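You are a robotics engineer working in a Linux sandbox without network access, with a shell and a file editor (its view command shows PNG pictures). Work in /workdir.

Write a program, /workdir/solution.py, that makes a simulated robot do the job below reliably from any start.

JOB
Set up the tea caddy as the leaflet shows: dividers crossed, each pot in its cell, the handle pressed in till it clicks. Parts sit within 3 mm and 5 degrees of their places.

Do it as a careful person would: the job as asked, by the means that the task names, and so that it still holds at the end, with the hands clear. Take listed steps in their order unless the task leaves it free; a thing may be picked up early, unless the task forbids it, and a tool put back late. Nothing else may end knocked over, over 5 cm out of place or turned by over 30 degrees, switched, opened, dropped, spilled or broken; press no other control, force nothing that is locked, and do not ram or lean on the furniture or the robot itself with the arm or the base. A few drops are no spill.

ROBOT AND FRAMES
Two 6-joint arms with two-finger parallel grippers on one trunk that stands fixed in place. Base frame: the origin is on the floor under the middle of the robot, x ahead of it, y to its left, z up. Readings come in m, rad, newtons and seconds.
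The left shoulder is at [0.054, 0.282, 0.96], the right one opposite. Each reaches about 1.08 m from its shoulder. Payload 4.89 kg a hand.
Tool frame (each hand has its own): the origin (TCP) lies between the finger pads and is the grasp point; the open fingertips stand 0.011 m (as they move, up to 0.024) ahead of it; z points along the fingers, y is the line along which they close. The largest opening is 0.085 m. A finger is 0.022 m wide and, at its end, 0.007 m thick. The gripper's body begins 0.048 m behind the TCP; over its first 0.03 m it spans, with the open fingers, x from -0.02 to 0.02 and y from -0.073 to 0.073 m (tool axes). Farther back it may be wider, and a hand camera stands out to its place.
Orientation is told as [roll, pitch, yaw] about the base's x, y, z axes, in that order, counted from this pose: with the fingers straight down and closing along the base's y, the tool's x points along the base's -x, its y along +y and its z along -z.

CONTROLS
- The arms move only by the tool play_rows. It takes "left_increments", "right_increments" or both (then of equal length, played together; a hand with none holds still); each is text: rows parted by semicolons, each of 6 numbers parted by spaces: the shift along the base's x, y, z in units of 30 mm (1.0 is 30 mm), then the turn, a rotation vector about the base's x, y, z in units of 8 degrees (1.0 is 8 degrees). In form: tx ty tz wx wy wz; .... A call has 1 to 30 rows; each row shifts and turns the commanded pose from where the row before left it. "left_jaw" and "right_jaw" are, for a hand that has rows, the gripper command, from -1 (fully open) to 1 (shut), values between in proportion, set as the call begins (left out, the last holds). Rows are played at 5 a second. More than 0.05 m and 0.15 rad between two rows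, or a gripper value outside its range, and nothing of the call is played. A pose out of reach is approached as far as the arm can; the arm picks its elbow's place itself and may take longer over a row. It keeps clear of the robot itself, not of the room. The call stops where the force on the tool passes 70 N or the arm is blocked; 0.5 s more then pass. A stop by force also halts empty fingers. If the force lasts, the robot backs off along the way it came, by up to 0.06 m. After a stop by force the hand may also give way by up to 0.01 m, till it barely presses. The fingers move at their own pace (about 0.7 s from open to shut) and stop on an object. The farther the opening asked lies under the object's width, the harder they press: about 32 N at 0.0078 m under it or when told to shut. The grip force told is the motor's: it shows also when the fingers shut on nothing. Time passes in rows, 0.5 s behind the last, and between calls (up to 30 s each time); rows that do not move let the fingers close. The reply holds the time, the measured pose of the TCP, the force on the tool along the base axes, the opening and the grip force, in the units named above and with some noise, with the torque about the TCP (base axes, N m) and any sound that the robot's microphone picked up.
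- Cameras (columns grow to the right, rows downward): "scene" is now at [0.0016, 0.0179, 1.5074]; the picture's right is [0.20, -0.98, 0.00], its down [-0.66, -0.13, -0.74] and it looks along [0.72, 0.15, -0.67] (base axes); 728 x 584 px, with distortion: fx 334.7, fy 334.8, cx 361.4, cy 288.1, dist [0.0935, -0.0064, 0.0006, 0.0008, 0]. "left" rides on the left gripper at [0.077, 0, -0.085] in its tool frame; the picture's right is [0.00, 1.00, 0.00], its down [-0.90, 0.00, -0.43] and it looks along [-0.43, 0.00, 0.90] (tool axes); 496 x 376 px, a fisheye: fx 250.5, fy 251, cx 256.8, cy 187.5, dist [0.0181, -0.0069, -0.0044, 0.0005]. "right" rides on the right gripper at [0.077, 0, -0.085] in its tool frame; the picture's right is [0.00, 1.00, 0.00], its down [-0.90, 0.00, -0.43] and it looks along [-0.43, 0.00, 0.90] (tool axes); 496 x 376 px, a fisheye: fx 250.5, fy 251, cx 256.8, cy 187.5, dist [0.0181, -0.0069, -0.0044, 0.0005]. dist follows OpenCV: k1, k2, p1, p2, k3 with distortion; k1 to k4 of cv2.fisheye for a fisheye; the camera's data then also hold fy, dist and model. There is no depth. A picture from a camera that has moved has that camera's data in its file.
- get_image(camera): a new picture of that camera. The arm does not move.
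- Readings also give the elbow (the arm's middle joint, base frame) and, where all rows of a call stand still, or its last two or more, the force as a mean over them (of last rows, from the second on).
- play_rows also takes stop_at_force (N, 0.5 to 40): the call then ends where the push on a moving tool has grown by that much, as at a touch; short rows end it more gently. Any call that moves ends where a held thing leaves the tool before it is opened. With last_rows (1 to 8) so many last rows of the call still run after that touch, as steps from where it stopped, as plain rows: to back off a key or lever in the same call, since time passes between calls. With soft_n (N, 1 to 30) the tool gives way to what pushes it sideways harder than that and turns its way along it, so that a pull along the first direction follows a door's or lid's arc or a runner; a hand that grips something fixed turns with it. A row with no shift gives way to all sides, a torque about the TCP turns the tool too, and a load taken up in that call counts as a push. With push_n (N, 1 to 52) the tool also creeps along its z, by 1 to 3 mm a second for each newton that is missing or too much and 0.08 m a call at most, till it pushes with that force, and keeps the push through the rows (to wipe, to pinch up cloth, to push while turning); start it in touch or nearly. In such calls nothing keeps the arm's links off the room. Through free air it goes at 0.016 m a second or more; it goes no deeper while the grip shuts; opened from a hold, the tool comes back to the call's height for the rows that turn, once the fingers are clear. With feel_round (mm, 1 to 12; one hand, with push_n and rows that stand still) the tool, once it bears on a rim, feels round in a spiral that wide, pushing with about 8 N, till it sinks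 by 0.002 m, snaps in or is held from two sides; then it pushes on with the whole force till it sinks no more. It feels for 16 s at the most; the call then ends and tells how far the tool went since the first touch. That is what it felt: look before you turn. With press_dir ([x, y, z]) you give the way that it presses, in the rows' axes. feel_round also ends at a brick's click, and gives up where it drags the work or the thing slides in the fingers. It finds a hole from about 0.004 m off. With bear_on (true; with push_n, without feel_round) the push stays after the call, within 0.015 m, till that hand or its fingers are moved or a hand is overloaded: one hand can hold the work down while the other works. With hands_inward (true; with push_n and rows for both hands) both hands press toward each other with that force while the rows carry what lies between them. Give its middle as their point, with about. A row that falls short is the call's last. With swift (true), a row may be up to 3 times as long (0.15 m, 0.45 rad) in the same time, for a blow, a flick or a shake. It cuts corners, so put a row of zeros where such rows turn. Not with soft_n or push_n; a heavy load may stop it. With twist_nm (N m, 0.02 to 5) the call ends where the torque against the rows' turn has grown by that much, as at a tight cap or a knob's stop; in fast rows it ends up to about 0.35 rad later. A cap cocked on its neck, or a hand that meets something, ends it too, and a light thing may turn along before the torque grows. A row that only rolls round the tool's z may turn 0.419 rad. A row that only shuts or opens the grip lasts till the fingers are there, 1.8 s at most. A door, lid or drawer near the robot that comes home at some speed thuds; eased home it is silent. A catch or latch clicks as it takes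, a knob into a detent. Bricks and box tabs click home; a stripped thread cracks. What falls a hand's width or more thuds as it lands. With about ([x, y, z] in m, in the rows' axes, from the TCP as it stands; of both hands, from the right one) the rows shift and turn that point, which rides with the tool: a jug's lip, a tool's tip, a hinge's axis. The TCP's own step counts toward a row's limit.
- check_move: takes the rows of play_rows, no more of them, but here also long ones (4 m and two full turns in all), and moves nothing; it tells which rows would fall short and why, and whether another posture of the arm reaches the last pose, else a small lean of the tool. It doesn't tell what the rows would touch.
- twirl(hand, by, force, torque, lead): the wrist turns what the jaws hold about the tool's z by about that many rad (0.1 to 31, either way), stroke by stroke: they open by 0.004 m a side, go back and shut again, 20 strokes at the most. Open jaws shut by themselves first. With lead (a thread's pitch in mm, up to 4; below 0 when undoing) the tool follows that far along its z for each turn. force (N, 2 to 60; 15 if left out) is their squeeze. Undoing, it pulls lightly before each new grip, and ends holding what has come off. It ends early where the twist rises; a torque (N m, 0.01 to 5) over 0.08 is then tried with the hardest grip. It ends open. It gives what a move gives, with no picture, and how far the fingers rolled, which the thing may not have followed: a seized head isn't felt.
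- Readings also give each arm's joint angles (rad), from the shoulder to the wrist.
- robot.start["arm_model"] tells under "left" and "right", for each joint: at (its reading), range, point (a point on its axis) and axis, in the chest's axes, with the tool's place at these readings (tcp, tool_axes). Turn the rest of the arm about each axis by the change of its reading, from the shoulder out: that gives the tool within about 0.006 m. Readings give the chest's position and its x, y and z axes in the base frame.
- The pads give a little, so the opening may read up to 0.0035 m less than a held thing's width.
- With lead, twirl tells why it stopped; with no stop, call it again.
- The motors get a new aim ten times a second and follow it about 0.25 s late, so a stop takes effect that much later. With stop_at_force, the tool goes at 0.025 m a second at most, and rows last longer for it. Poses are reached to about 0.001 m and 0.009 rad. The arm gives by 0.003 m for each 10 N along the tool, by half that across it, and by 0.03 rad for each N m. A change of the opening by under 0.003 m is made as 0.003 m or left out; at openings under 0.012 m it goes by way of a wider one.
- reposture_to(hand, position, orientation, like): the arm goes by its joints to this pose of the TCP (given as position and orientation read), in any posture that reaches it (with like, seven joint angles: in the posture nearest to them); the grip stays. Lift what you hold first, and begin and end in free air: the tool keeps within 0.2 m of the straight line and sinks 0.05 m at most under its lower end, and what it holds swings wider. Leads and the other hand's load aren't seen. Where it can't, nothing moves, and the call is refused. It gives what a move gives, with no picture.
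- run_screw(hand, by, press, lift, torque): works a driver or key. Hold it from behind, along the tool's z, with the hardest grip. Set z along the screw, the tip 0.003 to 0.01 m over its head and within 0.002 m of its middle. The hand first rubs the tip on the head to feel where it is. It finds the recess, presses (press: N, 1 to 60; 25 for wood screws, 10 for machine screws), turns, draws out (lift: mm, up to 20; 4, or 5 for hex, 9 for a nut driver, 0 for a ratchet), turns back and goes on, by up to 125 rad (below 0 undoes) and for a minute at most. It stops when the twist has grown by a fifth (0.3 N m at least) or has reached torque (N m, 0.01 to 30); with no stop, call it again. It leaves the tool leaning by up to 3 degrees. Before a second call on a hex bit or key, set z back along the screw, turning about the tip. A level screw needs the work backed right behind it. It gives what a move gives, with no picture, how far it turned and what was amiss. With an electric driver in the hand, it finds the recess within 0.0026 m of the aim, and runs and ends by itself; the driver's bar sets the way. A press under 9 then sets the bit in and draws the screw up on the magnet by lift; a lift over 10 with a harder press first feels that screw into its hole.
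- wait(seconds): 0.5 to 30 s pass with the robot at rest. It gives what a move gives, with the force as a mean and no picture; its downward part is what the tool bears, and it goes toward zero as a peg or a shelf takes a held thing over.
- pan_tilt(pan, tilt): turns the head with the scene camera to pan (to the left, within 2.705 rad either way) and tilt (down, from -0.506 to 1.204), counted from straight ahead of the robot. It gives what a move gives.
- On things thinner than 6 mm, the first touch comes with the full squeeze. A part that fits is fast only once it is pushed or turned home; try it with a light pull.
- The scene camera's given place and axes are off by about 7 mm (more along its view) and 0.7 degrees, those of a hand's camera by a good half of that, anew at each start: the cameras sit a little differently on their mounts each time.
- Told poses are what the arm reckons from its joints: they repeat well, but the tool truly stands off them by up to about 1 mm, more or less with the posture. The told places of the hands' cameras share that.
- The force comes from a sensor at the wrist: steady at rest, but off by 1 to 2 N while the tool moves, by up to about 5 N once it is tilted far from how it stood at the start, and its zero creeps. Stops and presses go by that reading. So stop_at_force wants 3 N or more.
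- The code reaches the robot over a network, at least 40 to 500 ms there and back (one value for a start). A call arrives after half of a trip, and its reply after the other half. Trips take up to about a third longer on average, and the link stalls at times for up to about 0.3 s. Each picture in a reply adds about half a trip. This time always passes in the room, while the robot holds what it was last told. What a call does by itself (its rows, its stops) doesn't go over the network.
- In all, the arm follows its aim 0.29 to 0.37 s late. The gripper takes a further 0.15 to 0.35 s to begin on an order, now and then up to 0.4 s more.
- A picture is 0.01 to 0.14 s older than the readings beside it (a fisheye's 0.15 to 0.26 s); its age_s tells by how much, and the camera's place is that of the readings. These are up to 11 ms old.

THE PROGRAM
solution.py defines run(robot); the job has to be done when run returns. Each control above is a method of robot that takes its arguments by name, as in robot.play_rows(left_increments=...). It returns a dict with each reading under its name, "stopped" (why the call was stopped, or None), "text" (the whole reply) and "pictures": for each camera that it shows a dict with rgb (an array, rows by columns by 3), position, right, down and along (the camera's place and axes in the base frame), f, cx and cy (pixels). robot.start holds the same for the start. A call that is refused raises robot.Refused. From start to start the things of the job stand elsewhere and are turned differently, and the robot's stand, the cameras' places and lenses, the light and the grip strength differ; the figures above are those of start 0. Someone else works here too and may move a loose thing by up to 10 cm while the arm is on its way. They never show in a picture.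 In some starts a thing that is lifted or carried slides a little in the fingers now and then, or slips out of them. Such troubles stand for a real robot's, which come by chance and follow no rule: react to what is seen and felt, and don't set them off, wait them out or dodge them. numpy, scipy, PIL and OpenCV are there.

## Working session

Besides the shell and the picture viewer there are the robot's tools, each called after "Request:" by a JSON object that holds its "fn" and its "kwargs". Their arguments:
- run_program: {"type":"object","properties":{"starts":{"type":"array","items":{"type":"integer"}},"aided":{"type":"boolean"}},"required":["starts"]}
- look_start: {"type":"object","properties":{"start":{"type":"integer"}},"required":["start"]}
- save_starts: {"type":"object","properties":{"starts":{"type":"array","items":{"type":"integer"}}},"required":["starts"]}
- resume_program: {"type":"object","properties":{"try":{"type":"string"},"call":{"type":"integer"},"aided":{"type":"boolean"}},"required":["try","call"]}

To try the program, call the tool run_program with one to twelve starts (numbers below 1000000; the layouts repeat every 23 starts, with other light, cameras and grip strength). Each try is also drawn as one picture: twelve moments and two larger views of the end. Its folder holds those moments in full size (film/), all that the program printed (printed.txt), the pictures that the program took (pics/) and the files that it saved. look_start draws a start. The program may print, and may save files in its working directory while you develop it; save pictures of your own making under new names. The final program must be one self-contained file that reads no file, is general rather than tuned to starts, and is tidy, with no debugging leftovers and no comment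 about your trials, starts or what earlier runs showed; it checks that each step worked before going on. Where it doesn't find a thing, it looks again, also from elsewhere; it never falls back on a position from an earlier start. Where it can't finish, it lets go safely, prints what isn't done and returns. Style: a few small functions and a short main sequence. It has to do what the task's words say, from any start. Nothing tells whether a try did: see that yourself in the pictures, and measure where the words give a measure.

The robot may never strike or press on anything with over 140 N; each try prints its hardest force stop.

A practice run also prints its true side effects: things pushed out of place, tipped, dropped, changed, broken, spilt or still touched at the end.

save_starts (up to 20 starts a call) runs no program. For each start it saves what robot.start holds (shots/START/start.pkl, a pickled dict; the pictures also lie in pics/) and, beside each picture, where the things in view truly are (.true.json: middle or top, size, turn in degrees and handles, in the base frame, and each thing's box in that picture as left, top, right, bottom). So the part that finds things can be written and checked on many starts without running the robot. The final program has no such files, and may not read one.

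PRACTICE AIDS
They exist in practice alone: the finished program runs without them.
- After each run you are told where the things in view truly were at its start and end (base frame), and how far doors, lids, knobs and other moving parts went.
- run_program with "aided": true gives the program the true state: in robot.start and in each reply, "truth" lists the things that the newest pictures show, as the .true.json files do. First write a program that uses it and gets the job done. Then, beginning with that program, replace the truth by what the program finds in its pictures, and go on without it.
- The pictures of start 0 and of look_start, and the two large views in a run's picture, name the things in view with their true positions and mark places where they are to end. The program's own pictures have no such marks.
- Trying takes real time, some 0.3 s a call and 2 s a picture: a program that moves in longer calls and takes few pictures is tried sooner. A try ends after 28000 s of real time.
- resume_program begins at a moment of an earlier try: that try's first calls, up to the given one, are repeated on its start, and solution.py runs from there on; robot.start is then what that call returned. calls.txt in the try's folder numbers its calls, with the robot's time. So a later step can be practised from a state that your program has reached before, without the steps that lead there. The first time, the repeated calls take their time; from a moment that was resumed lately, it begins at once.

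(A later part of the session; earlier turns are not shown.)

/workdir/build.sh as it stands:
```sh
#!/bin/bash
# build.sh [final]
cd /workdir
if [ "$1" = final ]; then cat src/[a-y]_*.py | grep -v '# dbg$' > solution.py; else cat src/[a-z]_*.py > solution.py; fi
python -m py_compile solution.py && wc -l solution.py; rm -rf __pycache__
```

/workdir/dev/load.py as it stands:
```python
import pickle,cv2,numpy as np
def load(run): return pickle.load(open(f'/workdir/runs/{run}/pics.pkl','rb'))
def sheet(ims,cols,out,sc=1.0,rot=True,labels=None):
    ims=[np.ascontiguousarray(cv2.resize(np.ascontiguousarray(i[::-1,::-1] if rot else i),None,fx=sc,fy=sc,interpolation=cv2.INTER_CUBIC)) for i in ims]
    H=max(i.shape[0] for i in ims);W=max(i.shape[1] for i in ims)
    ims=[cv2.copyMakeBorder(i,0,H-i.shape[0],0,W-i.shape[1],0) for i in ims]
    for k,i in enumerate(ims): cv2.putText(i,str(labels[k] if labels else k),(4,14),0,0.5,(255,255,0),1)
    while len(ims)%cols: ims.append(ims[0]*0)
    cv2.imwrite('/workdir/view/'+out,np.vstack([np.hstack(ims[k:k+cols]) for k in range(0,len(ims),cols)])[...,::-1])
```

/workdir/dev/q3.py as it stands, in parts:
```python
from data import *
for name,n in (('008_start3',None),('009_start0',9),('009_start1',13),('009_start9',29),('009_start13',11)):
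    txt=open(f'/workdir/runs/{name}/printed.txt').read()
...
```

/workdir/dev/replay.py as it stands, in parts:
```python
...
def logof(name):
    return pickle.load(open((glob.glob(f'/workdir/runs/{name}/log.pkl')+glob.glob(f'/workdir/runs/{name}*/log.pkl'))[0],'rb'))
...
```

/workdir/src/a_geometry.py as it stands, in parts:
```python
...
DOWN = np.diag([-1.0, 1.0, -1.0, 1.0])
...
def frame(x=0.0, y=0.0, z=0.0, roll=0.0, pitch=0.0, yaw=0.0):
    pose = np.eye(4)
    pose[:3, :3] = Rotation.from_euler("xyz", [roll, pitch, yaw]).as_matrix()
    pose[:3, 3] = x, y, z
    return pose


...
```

View /workdir/view/a.png

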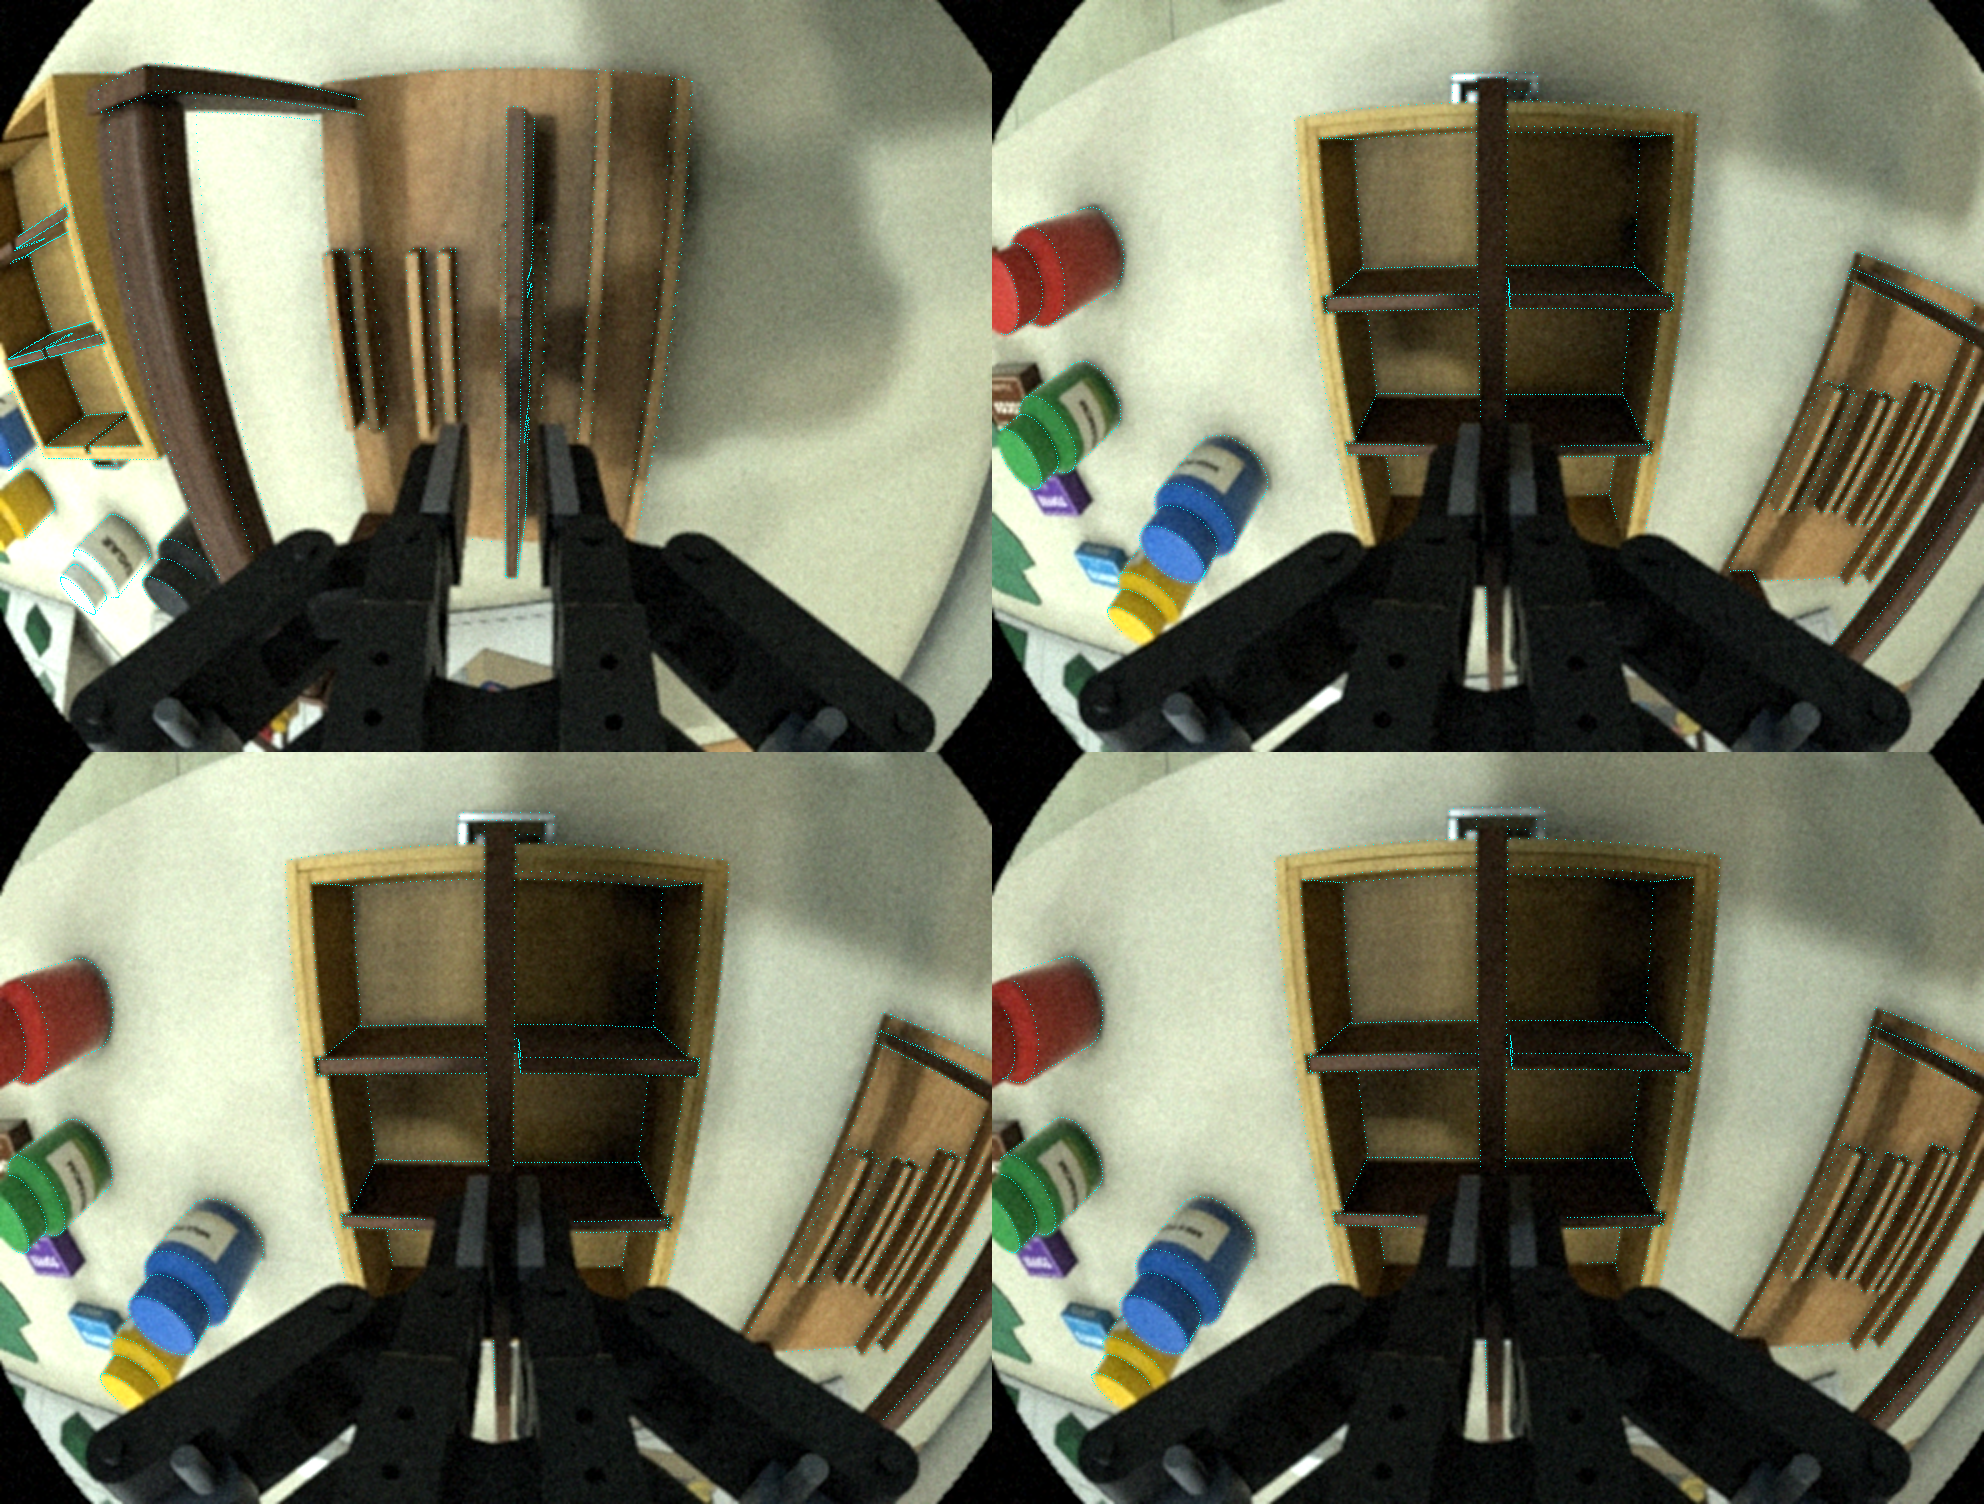

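```bash
cd /workdir; cat > solution.py <<'E'
import numpy as np
def run(robot):
    out=open('debug.txt','w')
    S=dict(aim=None)
    def st(r): return np.r_[np.array(r['left_position'])*1e3,np.array(r['left_orientation'])*1e3]
    def go(d,n=1,still=2,tag='',**k):
        d=np.r_[d,np.zeros(6-len(d))].astype(float)
        row=' '.join('%.5f'%v for v in np.r_[d[:3]/30,d[3:]/139.626]/n)
        r=robot.play_rows(left_increments=';'.join([row]*n+['0 0 0 0 0 0']*still),**k)
        S['aim']=S['aim']+d
        print(tag,d,'err',np.round(st(r)-S['aim'],1),r['stopped'] or '',file=out)
    S['aim']=st(robot.start)
    go([0,0,80],3,tag='up')
    for i in range(10): go([0,0,-1],tag='z1')
    for i in range(8): go([0,0,-5],tag='z5')
    go([0,0,50],2,tag='up')
    for i in range(3): go([0,0,-15],5,tag='z15',stop_at_force=5)
    go([0,0,45],2,tag='up')
    for i in range(8): go([0.3,0,0],tag='x')
    for i in range(8): go([-0.3,0,0],tag='x')
    for i in range(8): go([0,0.3,0],tag='y')
    for i in range(8): go([0,-0.3,0],tag='y')
    for i in range(8): go([0,0,0,0,0,2],tag='yaw')
    for i in range(8): go([0,0,0,0,0,-2],tag='yaw')
    for i in range(4): go([0,0,0],tag='still')
    for i in range(4):
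        go([0,0,10],tag='hop'); go([0,0,-10],tag='hop')
E
```

```text
(no output)
```

Request:
{"fn": "resume_program", "kwargs": {"try": "009_start0", "call": 63}}

```text
start 0: the program ran to its end; ended at 260 s after 84 calls; force stops 0; side effects: long divider is still touched; picture: runs/011_start0/film.png
truly, at the start (base frame, m): tea caddy middle [0.783, 0.134, 0.766], turned -5.0 degrees; short divider middle [0.871, 0.331, 0.769], turned -14.0 degrees; short divider middle [0.862, 0.297, 0.769], turned -14.0 degrees; long divider middle [0.879, 0.365, 0.769], turned -14.0 degrees; tea pot middle [0.712, -0.079, 0.777], turned -19.0 degrees; sugar pot middle [0.972, 0.01, 0.777], turned -180.0 degrees; cardamom pot middle [0.795, -0.121, 0.777], turned 156.0 degrees; ginger pot middle [0.922, -0.114, 0.777], turned -26.0 degrees; coffee pot middle [0.961, 0.147, 0.777], turned 96.0 degrees; milk powder pot middle [0.85, -0.03, 0.777], turned -80.0 degrees; caddy handle middle [0.889, 0.404, 0.804], turned -14.0 degrees; chai carton middle [0.705, -0.205, 0.751], turned -86.0 degrees; cocoa carton middle [0.783, -0.201, 0.75], turned -95.0 degrees; green mailer left inner wall middle [0.782, -0.299, 0.741], turned to -0.0 degrees (shut 90.0, open 0.0); green mailer left front ear middle [0.703, -0.373, 0.741], turned to -0.0 degrees (shut 90.0, open 0.0)
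truly, at the end (base frame, m): tea caddy middle [0.783, 0.134, 0.766], turned -5.0 degrees; short divider middle [0.813, 0.131, 0.771], turned -96.0 degrees; short divider middle [0.754, 0.137, 0.771], turned -95.0 degrees; long divider middle [0.784, 0.133, 0.899], turned -5.0 degrees; tea pot middle [0.712, -0.079, 0.777], turned -19.0 degrees; sugar pot middle [0.972, 0.01, 0.777], turned -180.0 degrees; cardamom pot middle [0.795, -0.121, 0.777], turned 156.0 degrees; ginger pot middle [0.922, -0.114, 0.777], turned -26.0 degrees; coffee pot middle [0.961, 0.147, 0.777], turned 96.0 degrees; milk powder pot middle [0.85, -0.03, 0.777], turned -80.0 degrees; caddy handle middle [0.861, 0.295, 0.804], turned -14.0 degrees; divider rack middle [0.877, 0.355, 0.75], turned -105.0 degrees; leaflet middle [1.147, 0.173, 0.873], turned -86.0 degrees; cocoa carton middle [0.783, -0.201, 0.75], turned -95.0 degrees; chai carton middle [0.705, -0.205, 0.751], turned -86.0 degrees; toffee carton middle [0.861, -0.205, 0.75], turned -87.0 degrees
truly, parts that move: green mailer left inner wall turns from 90 (shut) to 0 (open) degrees: -0 at the start, -0 to -0 on the way, -0 at the end; green mailer left front ear turns from 90 (shut) to 0 (open) degrees: -0 at the start, -0 to -0 on the way, -0 at the end
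```

```bash
cd /workdir; cat runs/011_start0/debug.txt | sed 's/\[ */[/g; s/  */ /g; s/0\. /0 /g' | awk '{print}' | cut -c1-90
```

```text
up [0 0 80 0 0 0.] err [0.1 0 0.4 0 0 0 ] 
z1 [0 0 -1. 0 0 0.] err [0.1 -0.1 0.4 0 0 0 ] 
z1 [0 0 -1. 0 0 0.] err [0.5 0 0.1 0 0 0 ] 
z1 [0 0 -1. 0 0 0.] err [0.2 -0.1 0.1 0 0 0 ] 
z1 [0 0 -1. 0 0 0.] err [0.2 -0.1 0 0 0 0 ] 
z1 [0 0 -1. 0 0 0.] err [0.3 0 0 0 0 0 ] 
z1 [0 0 -1. 0 0 0.] err [0.3 0 1.1 0 0 0 ] 
z1 [0 0 -1. 0 0 0.] err [0.2 -0.1 0.9 0 0 0 ] 
z1 [0 0 -1. 0 0 0.] err [0.4 0 1. 0 0 0 ] 
z1 [0 0 -1. 0 0 0.] err [0.1 -0.1 0.8 0 0 0 ] 
z1 [0 0 -1. 0 0 0.] err [0.6 -0.3 0.7 0 0 0 ] 
z5 [0 0 -5. 0 0 0.] err [0.6 -0.2 0.5 0 0 0 ] 
z5 [0 0 -5. 0 0 0.] err [0.3 -0.2 0.5 0 0 0 ] 
z5 [0 0 -5. 0 0 0.] err [0.5 -0.4 0.4 0 0 0 ] 
z5 [0 0 -5. 0 0 0.] err [0.3 -0.4 0.1 0 0 0 ] 
z5 [0 0 -5. 0 0 0.] err [0.6 -0.1 0.3 0 0 0 ] 
z5 [0 0 -5. 0 0 0.] err [0.3 -0.3 0.3 0 0 0 ] 
z5 [0 0 -5. 0 0 0.] err [0.5 -0.3 0.8 0 0 0 ] 
z5 [0 0 -5. 0 0 0.] err [0.4 -0.2 0.5 0 0 0 ] 
up [0 0 50 0 0 0.] err [0.5 -0.5 0.3 0 0 0 ] 
z15 [0 0 -15. 0 0 0.] err [0.8 -0.3 0.6 0 0 0 ] 
z15 [0 0 -15. 0 0 0.] err [0.8 -0.3 1.1 0 0 0 ] 
z15 [0 0 -15. 0 0 0.] err [0.8 -0.4 0.7 0 0 0 ] 
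up [0 0 45. 0 0 0.] err [0.5 -0.5 0.5 0 0 0 ] 
x [0.3 0 0 0 0 0 ] err [0.2 -0.5 0.5 0 0 0 ] 
x [0.3 0 0 0 0 0 ] err [-0.1 -0.5 0.5 0 0 0 ] 
x [0.3 0 0 0 0 0 ] err [0.5 -0.2 0.4 0 0 0 ] 
x [0.3 0 0 0 0 0 ] err [0.2 -0.2 0.4 0 0 0 ] 
x [0.3 0 0 0 0 0 ] err [-0.1 -0.2 0.4 0 0 0 ] 
x [0.3 0 0 0 0 0 ] err [0.5 0 0.2 0 0 0 ] 
x [0.3 0 0 0 0 0 ] err [0.2 0 0.3 0 0 0 ] 
x [0.3 0 0 0 0 0 ] err [-0.1 0 0.3 0 0 0 ] 
x [-0.3 0 0 0 0 0 ] err [0.2 0 0.3 0 0 0 ] 
x [-0.3 0 0 0 0 0 ] err [0.5 0 0.3 0 0 0 ] 
x [-0.3 0 0 0 0 0 ] err [0.8 0 0.3 0 0 0 ] 
x [-0.3 0 0 0 0 0 ] err [0 -0.2 0.2 0 0 0 ] 
x [-0.3 0 0 0 0 0 ] err [0.3 -0.2 0.2 0 0 0 ] 
x [-0.3 0 0 0 0 0 ] err [0.6 -0.2 0.2 0 0 0 ] 
x [-0.3 0 0 0 0 0 ] err [0.3 -0.4 0.2 0 0 0 ] 
x [-0.3 0 0 0 0 0 ] err [0.6 -0.4 0.1 0 0 0 ] 
y [0 0.3 0 0 0 0 ] err [0.6 -0.7 0.1 0 0 0 ] 
y [0 0.3 0 0 0 0 ] err [0.2 -0.1 0.8 0 0 0 ] 
y [0 0.3 0 0 0 0 ] err [0.2 -0.4 0.8 0 0 0 ] 
y [0 0.3 0 0 0 0 ] err [0.2 -0.7 0.8 0 0 0 ] 
y [0 0.3 0 0 0 0 ] err [0.1 -0.1 0.9 0 0 0 ] 
y [0 0.3 0 0 0 0 ] err [0.1 -0.4 0.8 0 0 0 ] 
y [0 0.3 0 0 0 0 ] err [0.1 -0.7 0.8 0 0 0 ] 
y [0 0.3 0 0 0 0 ] err [0 0.1 0.8 0 0 0 ] 
y [0 -0.3 0 0 0 0 ] err [-0.1 -0.5 0.6 0 0 0 ] 
y [0 -0.3 0 0 0 0 ] err [-0.1 -0.2 0.7 0 0 0 ] 
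y [0 -0.3 0 0 0 0 ] err [-0.1 0.1 0.7 0 0 0 ] 
y [0 -0.3 0 0 0 0 ] err [-0.1 0.4 0.7 0 0 0 ] 
y [0 -0.3 0 0 0 0 ] err [0.3 -0.5 0.7 0 0 0 ] 
y [0 -0.3 0 0 0 0 ] err [0.3 -0.2 0.8 0 0 0 ] 
y [0 -0.3 0 0 0 0 ] err [0.3 0.1 0.8 0 0 0 ] 
y [0 -0.3 0 0 0 0 ] err [0.7 -0.7 0.4 0 0 0 ] 
yaw [0 0 0 0 0 2.] err [0.7 -0.7 0.5 0 0 -2. ] 
yaw [0 0 0 0 0 2.] err [0.7 -0.7 0.5 0 0 -4. ] 
yaw [0 0 0 0 0 2.] err [0.7 -0.7 0.5 0 0 -6. ] 
yaw [0 0 0 0 0 2.] err [0.7 -0.7 0.5 0 0 -8. ] 
yaw [0 0 0 0 0 2.] err [0.7 -0.7 0.4 0 0 -1. ] 
yaw [0 0 0 0 0 2.] err [0.7 -0.7 0.4 0 0 -3. ] 
yaw [0 0 0 0 0 2.] err [0.7 -0.7 0.4 0 0 -5. ] 
yaw [0 0 0 0 0 2.] err [0.7 -0.7 0.4 0 0 -7. ] 
yaw [0 0 0 0 0 -2.] err [0.7 -0.7 0.4 0 0 -5. ] 
yaw [0 0 0 0 0 -2.] err [0.7 -0.7 0.4 0 0 -3. ] 
yaw [0 0 0 0 0 -2.] err [0.7 -0.7 0.4 0 0 -1. ] 
yaw [0 0 0 0 0 -2.] err [0.7 -0.7 0.4 0 0 1. ] 
yaw [0 0 0 0 0 -2.] err [0.7 -0.7 0.4 0 0 3. ] 
yaw [0 0 0 0 0 -2.] err [0.7 -0.7 0.3 0 0 -4. ] 
yaw [0 0 0 0 0 -2.] err [0.7 -0.7 0.3 0 0 -2. ] 
yaw [0 0 0 0 0 -2.] err [0.7 -0.7 0.3 0 0 0 ] 
still [0 0 0 0 0 0.] err [0.7 -0.7 0.3 0 0 0 ] 
still [0 0 0 0 0 0.] err [0.7 -0.7 0.3 0 0 0 ] 
still [0 0 0 0 0 0.] err [0.7 -0.7 0.3 0 0 0 ] 
still [0 0 0 0 0 0.] err [0.7 -0.7 0.3 0 0 0 ] 
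hop [0 0 10 0 0 0.] err [0.5 -0.3 0.5 0 0 0 ] 
hop [0 0 -10 0 0 0.] err [0.7 -0.5 0.8 0 0 0 ] 
hop [0 0 10 0 0 0.] err [0.6 -0.5 0.6 0 0 0 ] 
hop [0 0 -10 0 0 0.] err [0.5 -0.8 0.5 0 0 0 ] 
hop [0 0 10 0 0 0.] err [0.4 -0.5 0.4 0 0 0 ] 
hop [0 0 -10 0 0 0.] err [0.5 -0.6 0.6 0 0 0 ] 
hop [0 0 10 0 0 0.] err [0.4 -0.5 0.2 0 0 0 ] 
hop [0 0 -10 0 0 0.] err [0.5 -0.7 0.7 0 0 0 ] 
```

```bash
cd /workdir; ./build.sh; cd dev; cat > q4.py <<'E'
from replay import *
for name in ('008_start3','009_start0','009_start1','009_start13','009_start9'):
    log=logof(name); R=[r for n,k,r in log['calls'] if n=='play_rows' and 'left_increments' in k and not r['stopped']]
    p=np.array([r['left_position'] for r in R])*1e3; o=np.array([r['left_orientation'] for r in R])
    T=np.array([frame(0,0,0,*a)@DOWN for a in o]); rv=Rotation.from_matrix(T[:,:3,:3]).as_rotvec(); rv2=Rotation.from_euler('xyz',o).as_rotvec()
    s=log['start']; r0=Rotation.from_euler('xyz',s['left_orientation']); rv3=(Rotation.from_euler('xyz',o)*r0.inv()).as_rotvec()
    def coh(x,steps):
        c=[np.abs(np.exp(2j*np.pi*x/q).mean(0)) for q in steps]; c=np.array(c); i=c.argmax(0); return [(round(steps[k],3),round(c[k,j],2)) for j,k in enumerate(i)]
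    print(name,len(p),'pos',str(coh(p,np.arange(0.6,1.5,0.0002))).replace('np.float64',''),np.round(np.angle(np.exp(2j*np.pi*p).mean(0))/2/np.pi,2), s['left_position'])
    for nm,x in (('euler',o),('rv2',rv2),('rv3',rv3)): print('   ',nm,str(coh(x*1e3,np.arange(6,12,0.002))).replace('np.float64',''))
E
python q4.py
```

```text
1195 solution.py
008_start3 99 pos [((0.644), (0.24)), ((1.018), (0.37)), ((0.779), (0.28))] [-0.5  -0.14 -0.44] [0.6511, 0.422, 1.046]
    euler [((11.862), (0.3)), ((11.94), (0.46)), ((8.666), (0.29))]
    rv2 [((6.066), (0.24)), ((11.664), (0.32)), ((10.724), (0.29))]
    rv3 [((6.074), (0.26)), ((11.66), (0.33)), ((11.266), (0.3))]
009_start0 52 pos [((0.919), (0.38)), ((0.811), (0.37)), ((1.377), (0.33))] [0.36 0.46 0.24] [0.5333, 0.2649, 1.0676]
    euler [((11.742), (0.52)), ((6.462), (0.44)), ((7.666), (0.47))]
    rv2 [((11.724), (0.6)), ((7.226), (0.29)), ((11.986), (0.48))]
    rv3 [((11.704), (0.55)), ((11.9), (0.27)), ((11.986), (0.48))]
009_start1 64 pos [((1.348), (0.37)), ((1.263), (0.35)), ((0.812), (0.33))] [-0.22 -0.4   0.32] [0.578, 0.4358, 1.1006]
    euler [((10.614), (0.33)), ((11.706), (0.23)), ((11.674), (0.44))]
    rv2 [((10.136), (0.32)), ((11.852), (0.38)), ((11.776), (0.4))]
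    rv3 [((10.136), (0.32)), ((11.852), (0.38)), ((11.776), (0.4))]
009_start13 80 pos [((1.357), (0.4)), ((1.156), (0.28)), ((1.445), (0.39))] [-0.23 -0.12 -0.41] [0.2047, 0.7877, 1.0468]
    euler [((11.954), (0.34)), ((11.998), (0.3)), ((7.868), (0.49))]
    rv2 [((11.474), (0.39)), ((8.3), (0.33)), ((7.436), (0.5))]
    rv3 [((11.462), (0.39)), ((8.302), (0.33)), ((7.436), (0.5))]
009_start9 69 pos [((1.347), (0.36)), ((1.036), (0.35)), ((0.606), (0.3))] [-0.42  0.34 -0.22] [0.4944, 0.2643, 1.0851]
    euler [((11.596), (0.47)), ((11.676), (0.33)), ((7.908), (0.34))]
    rv2 [((11.57), (0.34)), ((7.128), (0.31)), ((7.868), (0.37))]
    rv3 [((11.57), (0.34)), ((7.128), (0.31)), ((7.868), (0.37))]
```

```bash
cd /workdir; cat > solution.py <<'E'
import numpy as np
def run(robot):
    out=open('debug.txt','w')
    S=dict(aim=None)
    def st(r): return np.r_[np.array(r['left_position'])*1e3,np.array(r['left_orientation'])*1e3]
    def go(*ds,still=2,tag='',**k):
        ds=[np.r_[d,np.zeros(6-len(d))].astype(float) for d in ds]
        rows=[' '.join('%.5f'%v for v in np.r_[d[:3]/30,d[3:]/139.626]) for d in ds]
        r=robot.play_rows(left_increments=';'.join(rows+['0 0 0 0 0 0']*still),**k)
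        S['aim']=S['aim']+sum(ds)
        print(tag,' '.join('%.1f'%v for v in st(r)-S['aim']),r['stopped'] or '',file=out,end=' | ')
    S['aim']=st(robot.start)
    go([0,0,40],[0,0,40]); print(file=out)
    for tag,ds in (('x5.2',[[5.2]]),('x+-',[[-8],[8.2]]),('y.2z',[[0,0,8],[0,0.2,-8]]),('yaw',[[0,0,0,0,0,28.5]]),('yaw+-',[[0,0,0,0,0,-40],[0,0,0,0,0,41.5]]),('yaw by roll',[[0,0,0,40,0,0],[0,0,0,-40,0,1.5]])):
        print(tag,file=out)
        for i in range(8): go(*ds)
        print(file=out)
E
```

```text
(no output)
```

Request:
{"fn": "resume_program", "kwargs": {"try": "009_start0", "call": 63}}

```text
start 0: the program ran to its end; ended at 215 s after 49 calls; force stops 0; side effects: long divider is still touched; picture: runs/012_start0/film.png
truly, at the start (base frame, m): tea caddy middle [0.783, 0.134, 0.766], turned -5.0 degrees; short divider middle [0.871, 0.331, 0.769], turned -14.0 degrees; short divider middle [0.862, 0.297, 0.769], turned -14.0 degrees; long divider middle [0.879, 0.365, 0.769], turned -14.0 degrees; tea pot middle [0.712, -0.079, 0.777], turned -19.0 degrees; sugar pot middle [0.972, 0.01, 0.777], turned -180.0 degrees; cardamom pot middle [0.795, -0.121, 0.777], turned 156.0 degrees; ginger pot middle [0.922, -0.114, 0.777], turned -26.0 degrees; coffee pot middle [0.961, 0.147, 0.777], turned 96.0 degrees; milk powder pot middle [0.85, -0.03, 0.777], turned -80.0 degrees; caddy handle middle [0.889, 0.404, 0.804], turned -14.0 degrees; chai carton middle [0.705, -0.205, 0.751], turned -86.0 degrees; cocoa carton middle [0.783, -0.201, 0.75], turned -95.0 degrees; green mailer left inner wall middle [0.782, -0.299, 0.741], turned to -0.0 degrees (shut 90.0, open 0.0); green mailer left front ear middle [0.703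, -0.373, 0.741], turned to -0.0 degrees (shut 90.0, open 0.0)
truly, at the end (base frame, m): tea caddy middle [0.783, 0.134, 0.766], turned -5.0 degrees; short divider middle [0.813, 0.131, 0.771], turned -96.0 degrees; short divider middle [0.754, 0.137, 0.771], turned -95.0 degrees; long divider middle [0.828, 0.135, 0.893], turned 9.0 degrees; tea pot middle [0.712, -0.079, 0.777], turned -19.0 degrees; sugar pot middle [0.972, 0.01, 0.777], turned -180.0 degrees; cardamom pot middle [0.795, -0.121, 0.777], turned 156.0 degrees; ginger pot middle [0.922, -0.114, 0.777], turned -26.0 degrees; coffee pot middle [0.961, 0.147, 0.777], turned 96.0 degrees; milk powder pot middle [0.85, -0.03, 0.777], turned -80.0 degrees; caddy handle middle [0.861, 0.295, 0.804], turned -14.0 degrees; divider rack middle [0.877, 0.355, 0.75], turned -105.0 degrees; leaflet middle [1.147, 0.173, 0.873], turned -86.0 degrees; cocoa carton middle [0.783, -0.201, 0.75], turned -95.0 degrees; toffee carton middle [0.861, -0.205, 0.75], turned -87.0 degrees; mint tin middle [0.939, -0.201, 0.749], turned -93.0 degrees
truly, parts that move: green mailer left inner wall turns from 90 (shut) to 0 (open) degrees: -0 at the start, -0 to -0 on the way, -0 at the end; green mailer left front ear turns from 90 (shut) to 0 (open) degrees: -0 at the start, -0 to -0 on the way, -0 at the end
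```

```bash
cd /workdir; cat runs/012_start0/debug.txt; ./build.sh
```

```text
 0.4 0.0 0.2 0.0 0.0 0.0  | 
x5.2
 0.5 -0.1 0.2 0.0 0.0 0.0  |  -0.2 -0.2 0.3 0.0 0.0 0.0  |  -0.2 -0.5 0.1 0.0 0.0 0.0  |  0.2 -0.3 0.5 0.0 0.0 0.0  |  0.6 -0.3 0.3 0.0 0.0 0.0  |  0.2 -0.7 0.2 0.0 0.0 0.0  |  0.4 -0.3 0.1 0.0 0.0 0.0  |  0.4 -0.6 0.4 0.0 0.0 0.0  | 
x+-
 0.1 -0.8 0.5 0.0 0.0 0.0  |  -0.1 -0.4 0.2 0.0 0.0 0.0  |  0.1 -0.6 0.3 0.0 0.0 0.0  |  0.8 -0.1 0.1 0.0 0.0 0.0  |  0.3 -0.1 -0.1 0.0 0.0 0.0  |  -0.2 -0.1 0.7 0.0 0.0 0.0  |  -0.0 0.0 0.6 0.0 0.0 0.0  |  -0.4 -0.2 0.5 0.0 0.0 0.0  | 
y.2z
 -0.3 -0.5 0.4 0.0 0.0 0.0  |  -0.0 0.1 0.5 0.0 0.0 0.0  |  0.2 -0.2 0.5 0.0 0.0 0.0  |  0.4 -0.5 0.5 0.0 0.0 0.0  |  0.5 0.2 0.2 0.0 0.0 0.0  |  0.8 -0.1 0.2 0.0 0.0 0.0  |  0.6 -0.3 0.0 0.0 0.0 0.0  |  0.5 -0.3 0.3 0.0 0.0 0.0  | 
yaw
 0.6 -0.3 0.3 0.0 0.0 -1.5  |  0.5 -0.3 0.3 0.0 0.0 -5.0  |  0.5 -0.3 0.2 0.0 0.0 -6.5  |  0.5 -0.3 0.1 0.0 0.0 -6.0  |  0.5 -0.3 0.0 0.0 0.0 -7.5  |  0.5 -0.3 0.0 0.0 0.0 -7.0  |  0.5 -0.4 -0.1 0.0 0.0 -6.5  |  0.5 -0.3 -0.2 0.0 0.0 -10.0  | 
yaw+-
 0.5 -0.3 -0.3 0.0 0.0 -5.5  |  0.4 -0.4 0.0 0.0 0.0 -2.0  |  0.5 -0.4 -0.2 0.0 -7.0 -3.5  |  0.5 -0.4 -0.3 0.0 -7.0 -4.0  |  0.6 -0.5 0.0 0.0 -7.0 -1.5  |  0.6 -0.5 -0.1 0.0 -7.0 -6.0  |  0.6 -0.5 -0.2 0.0 -7.0 -4.5  |  0.6 -0.5 -0.3 -2.0 -7.0 -4.0  | 
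yaw by roll
 0.5 -0.3 0.6 0.0 -7.0 -5.5  |  0.3 -0.5 0.6 4.0 -7.0 0.0  |  0.5 -0.2 1.1 -2.0 -7.0 -1.5  |  0.6 -0.4 0.7 2.0 -7.0 -1.0  |  0.7 0.0 0.7 -2.0 -8.0 -2.5  |  0.1 -0.3 0.5 4.0 -7.0 -4.0  |  0.2 -0.6 0.8 0.0 -9.0 -5.5  |  0.1 -0.3 0.9 1.0 -8.0 1.0  | 
1195 solution.py
```

```bash
cd /workdir; cat > solution.py <<'E'
import numpy as np
def run(robot):
    def show(r):
        t=r.get('truth') or []
        t=t if isinstance(t,list) else t['things']
        print(r['time_s'],r['left_position'],r['left_ft_force'],r['left_wrist_torque'],[(x['centre'],x['tilt']) for x in t if x['name'] in('long divider','tea caddy')],r['stopped'],r['text'].split('head pan')[1][20:])
    show(robot.start)
    show(robot.play_rows(left_increments='0 0 0 0 0 0;0 0 0 0 0 0',push_n=6,feel_round=2,press_dir=[0,0,-1]))
    show(robot.play_rows(left_increments='0 0 0 0 0 0;0 0 0 0 0 0'))
E
```

```text
(no output)
```

Request:
{"fn": "resume_program", "kwargs": {"try": "009_start0", "call": 64, "aided": true}}

```text
start 0: the program ran to its end; ended at 149 s after 2 calls; force stops 0; side effects: long divider is still touched; picture: runs/013_start0/film.png
truly, at the start (base frame, m): tea caddy middle [0.783, 0.134, 0.766], turned -5.0 degrees; short divider middle [0.871, 0.331, 0.769], turned -14.0 degrees; short divider middle [0.862, 0.297, 0.769], turned -14.0 degrees; long divider middle [0.879, 0.365, 0.769], turned -14.0 degrees; tea pot middle [0.712, -0.079, 0.777], turned -19.0 degrees; sugar pot middle [0.972, 0.01, 0.777], turned -180.0 degrees; cardamom pot middle [0.795, -0.121, 0.777], turned 156.0 degrees; ginger pot middle [0.922, -0.114, 0.777], turned -26.0 degrees; coffee pot middle [0.961, 0.147, 0.777], turned 96.0 degrees; milk powder pot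 middle [0.85, -0.03, 0.777], turned -80.0 degrees; caddy handle middle [0.889, 0.404, 0.804], turned -14.0 degrees; chai carton middle [0.705, -0.205, 0.751], turned -86.0 degrees; cocoa carton middle [0.783, -0.201, 0.75], turned -95.0 degrees; green mailer left inner wall middle [0.782, -0.299, 0.741], turned to -0.0 degrees (shut 90.0, open 0.0); green mailer left front ear middle [0.703, -0.373, 0.741], turned to -0.0 degrees (shut 90.0, open 0.0)
truly, at the end (base frame, m): tea caddy middle [0.783, 0.134, 0.766], turned -5.0 degrees; short divider middle [0.813, 0.131, 0.771], turned -96.0 degrees; short divider middle [0.754, 0.137, 0.771], turned -95.0 degrees; long divider middle [0.784, 0.134, 0.771], turned -5.0 degrees; tea pot middle [0.712, -0.079, 0.777], turned -19.0 degrees; sugar pot middle [0.972, 0.01, 0.777], turned -180.0 degrees; cardamom pot middle [0.795, -0.121, 0.777], turned 156.0 degrees; ginger pot middle [0.922, -0.114, 0.777], turned -26.0 degrees; coffee pot middle [0.961, 0.147, 0.777], turned 96.0 degrees; milk powder pot middle [0.85, -0.03, 0.777], turned -80.0 degrees; caddy handle middle [0.861, 0.295, 0.804], turned -14.0 degrees; divider rack middle [0.877, 0.355, 0.75], turned -105.0 degrees; cocoa carton middle [0.783, -0.201, 0.75], turned -95.0 degrees; toffee carton middle [0.861, -0.205, 0.75], turned -87.0 degrees; chai carton middle [0.705, -0.205, 0.751], turned -86.0 degrees; leaflet middle [1.147, 0.173, 0.873], turned -86.0 degrees
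truly, parts that move: green mailer left inner wall turns from 90 (shut) to 0 (open) degrees: -0 at the start, -0 to -0 on the way, -0 at the end; green mailer left front ear turns from 90 (shut) to 0 (open) degrees: -0 at the start, -0 to -0 on the way, -0 at the end
142.9 [0.7828, 0.1335, 0.8292] [-0.1, 0.0, -0.3] [0.0, -0.01, 0.0] [([0.783, 0.134, 0.766], 0), ([0.784, 0.134, 0.811], 0)] stopped in row 4 (left hand): the force on the tool changed by as much as was asked; the commanded pose now lies on the row's line, as far along as the tool got 8]
stopped in row 4 (left hand): the force on the tool changed by as much as was asked; the commanded pose now lies on the row's line, as far along as the tool got
148.2 [0.7829, 0.1334, 0.7896] [-0.2, 0.0, 1.4] [0.04, -0.02, 0.01] [([0.783, 0.134, 0.766], 0), ([0.784, 0.134, 0.771], 0)] stopped in row 2 (left hand): it sank and bears again, or is held from two sides; the commanded pose is now the measured one 8]
stopped in row 2 (left hand): it sank and bears again, or is held from two sides; the commanded pose is now the measured one
149.3 [0.7829, 0.1334, 0.7896] [0.2, -0.1, 0.2] [0.01, 0.01, 0.01] [([0.783, 0.134, 0.766], 0), ([0.784, 0.134, 0.771], 0)] None 8]
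```

Request:
{"fn": "resume_program", "kwargs": {"try": "009_start13", "call": 62, "aided": true}}

```text
start 13: the program ran to its end; ended at 136 s after 2 calls; force stops 0; side effects: long divider is still touched; picture: runs/014_start13/film.png
truly, at the start (base frame, m): tea caddy middle [0.523, 0.58, 0.766], turned -45.0 degrees; short divider middle [0.413, 0.72, 0.769], turned 41.0 degrees; short divider middle [0.436, 0.693, 0.769], turned 41.0 degrees; long divider middle [0.39, 0.746, 0.769], turned 41.0 degrees; tea pot middle [0.381, 0.525, 0.777], turned 79.0 degrees; sugar pot middle [0.765, 0.522, 0.777], turned 146.0 degrees; cardamom pot middle [0.713, 0.422, 0.777], turned 82.0 degrees; ginger pot middle [0.626, 0.36, 0.777], turned -37.0 degrees; coffee pot middle [0.473, 0.406, 0.777], turned -133.0 degrees; milk powder pot middle [0.627, 0.462, 0.777], turned -36.0 degrees; caddy handle middle [0.364, 0.776, 0.804], turned 41.0 degrees; chai carton middle [0.679, 0.247, 0.751], turned -41.0 degrees; green mailer left front ear middle [0.796, 0.128, 0.741], turned to -0.0 degrees (shut 90.0, open 0.0); divider rack middle [0.397, 0.738, 0.75], turned -49.0 degrees; cocoa carton middle [0.731, 0.305, 0.75], turned -50.0 degrees; green mailer left inner wall middle [0.8, 0.236, 0.741], turned to -0.0 degrees (shut 90.0, open 0.0)
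truly, at the end (base frame, m): tea caddy middle [0.523, 0.58, 0.766], turned -45.0 degrees; short divider middle [0.543, 0.559, 0.771], turned 45.0 degrees; short divider middle [0.502, 0.601, 0.771], turned 45.0 degrees; long divider middle [0.522, 0.581, 0.771], turned -45.0 degrees; tea pot middle [0.381, 0.525, 0.777], turned 79.0 degrees; sugar pot middle [0.765, 0.522, 0.777], turned 146.0 degrees; cardamom pot middle [0.713, 0.422, 0.777], turned 82.0 degrees; ginger pot middle [0.626, 0.36, 0.777], turned -37.0 degrees; coffee pot middle [0.473, 0.406, 0.777], turned -133.0 degrees; milk powder pot middle [0.627, 0.462, 0.777], turned -36.0 degrees; caddy handle middle [0.437, 0.693, 0.804], turned 41.0 degrees; divider rack middle [0.397, 0.738, 0.75], turned -49.0 degrees; leaflet middle [0.796, 0.744, 0.873], turned -47.0 degrees; cocoa carton middle [0.731, 0.305, 0.75], turned -50.0 degrees; toffee carton middle [0.789, 0.358, 0.75], turned -42.0 degrees; mint tin middle [0.841, 0.416, 0.749], turned -48.0 degrees
truly, parts that move: green mailer left front ear turns from 90 (shut) to 0 (open) degrees: -0 at the start, -0 to -0 on the way, -0 at the end; green mailer left inner wall turns from 90 (shut) to 0 (open) degrees: -0 at the start, -0 to -0 on the way, -0 at the end
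130.3 [0.5231, 0.581, 0.809] [-0.4, -0.4, 0.8] [0.03, -0.04, 0.04] [([0.523, 0.58, 0.766], 0), ([0.523, 0.581, 0.792], 0)] stopped in row 9 (left hand): the force on the tool changed by as much as was asked; the commanded pose now lies on the row's line, as far along as the tool got 3]
stopped in row 9 (left hand): the force on the tool changed by as much as was asked; the commanded pose now lies on the row's line, as far along as the tool got
135.4 [0.5227, 0.5804, 0.7884] [0.1, -0.2, 0.2] [0.09, 0.04, 0.01] [([0.523, 0.58, 0.766], 0), ([0.522, 0.58, 0.771], 0)] stopped in row 2 (left hand): it sank and bears again, or is held from two sides; the commanded pose is now the measured one 3]
stopped in row 2 (left hand): it sank and bears again, or is held from two sides; the commanded pose is now the measured one
136.4 [0.5226, 0.5805, 0.7883] [0.1, 0.2, -0.2] [-0.02, 0.01, 0.02] [([0.523, 0.58, 0.766], 0), ([0.522, 0.581, 0.771], 0)] None 3]
```

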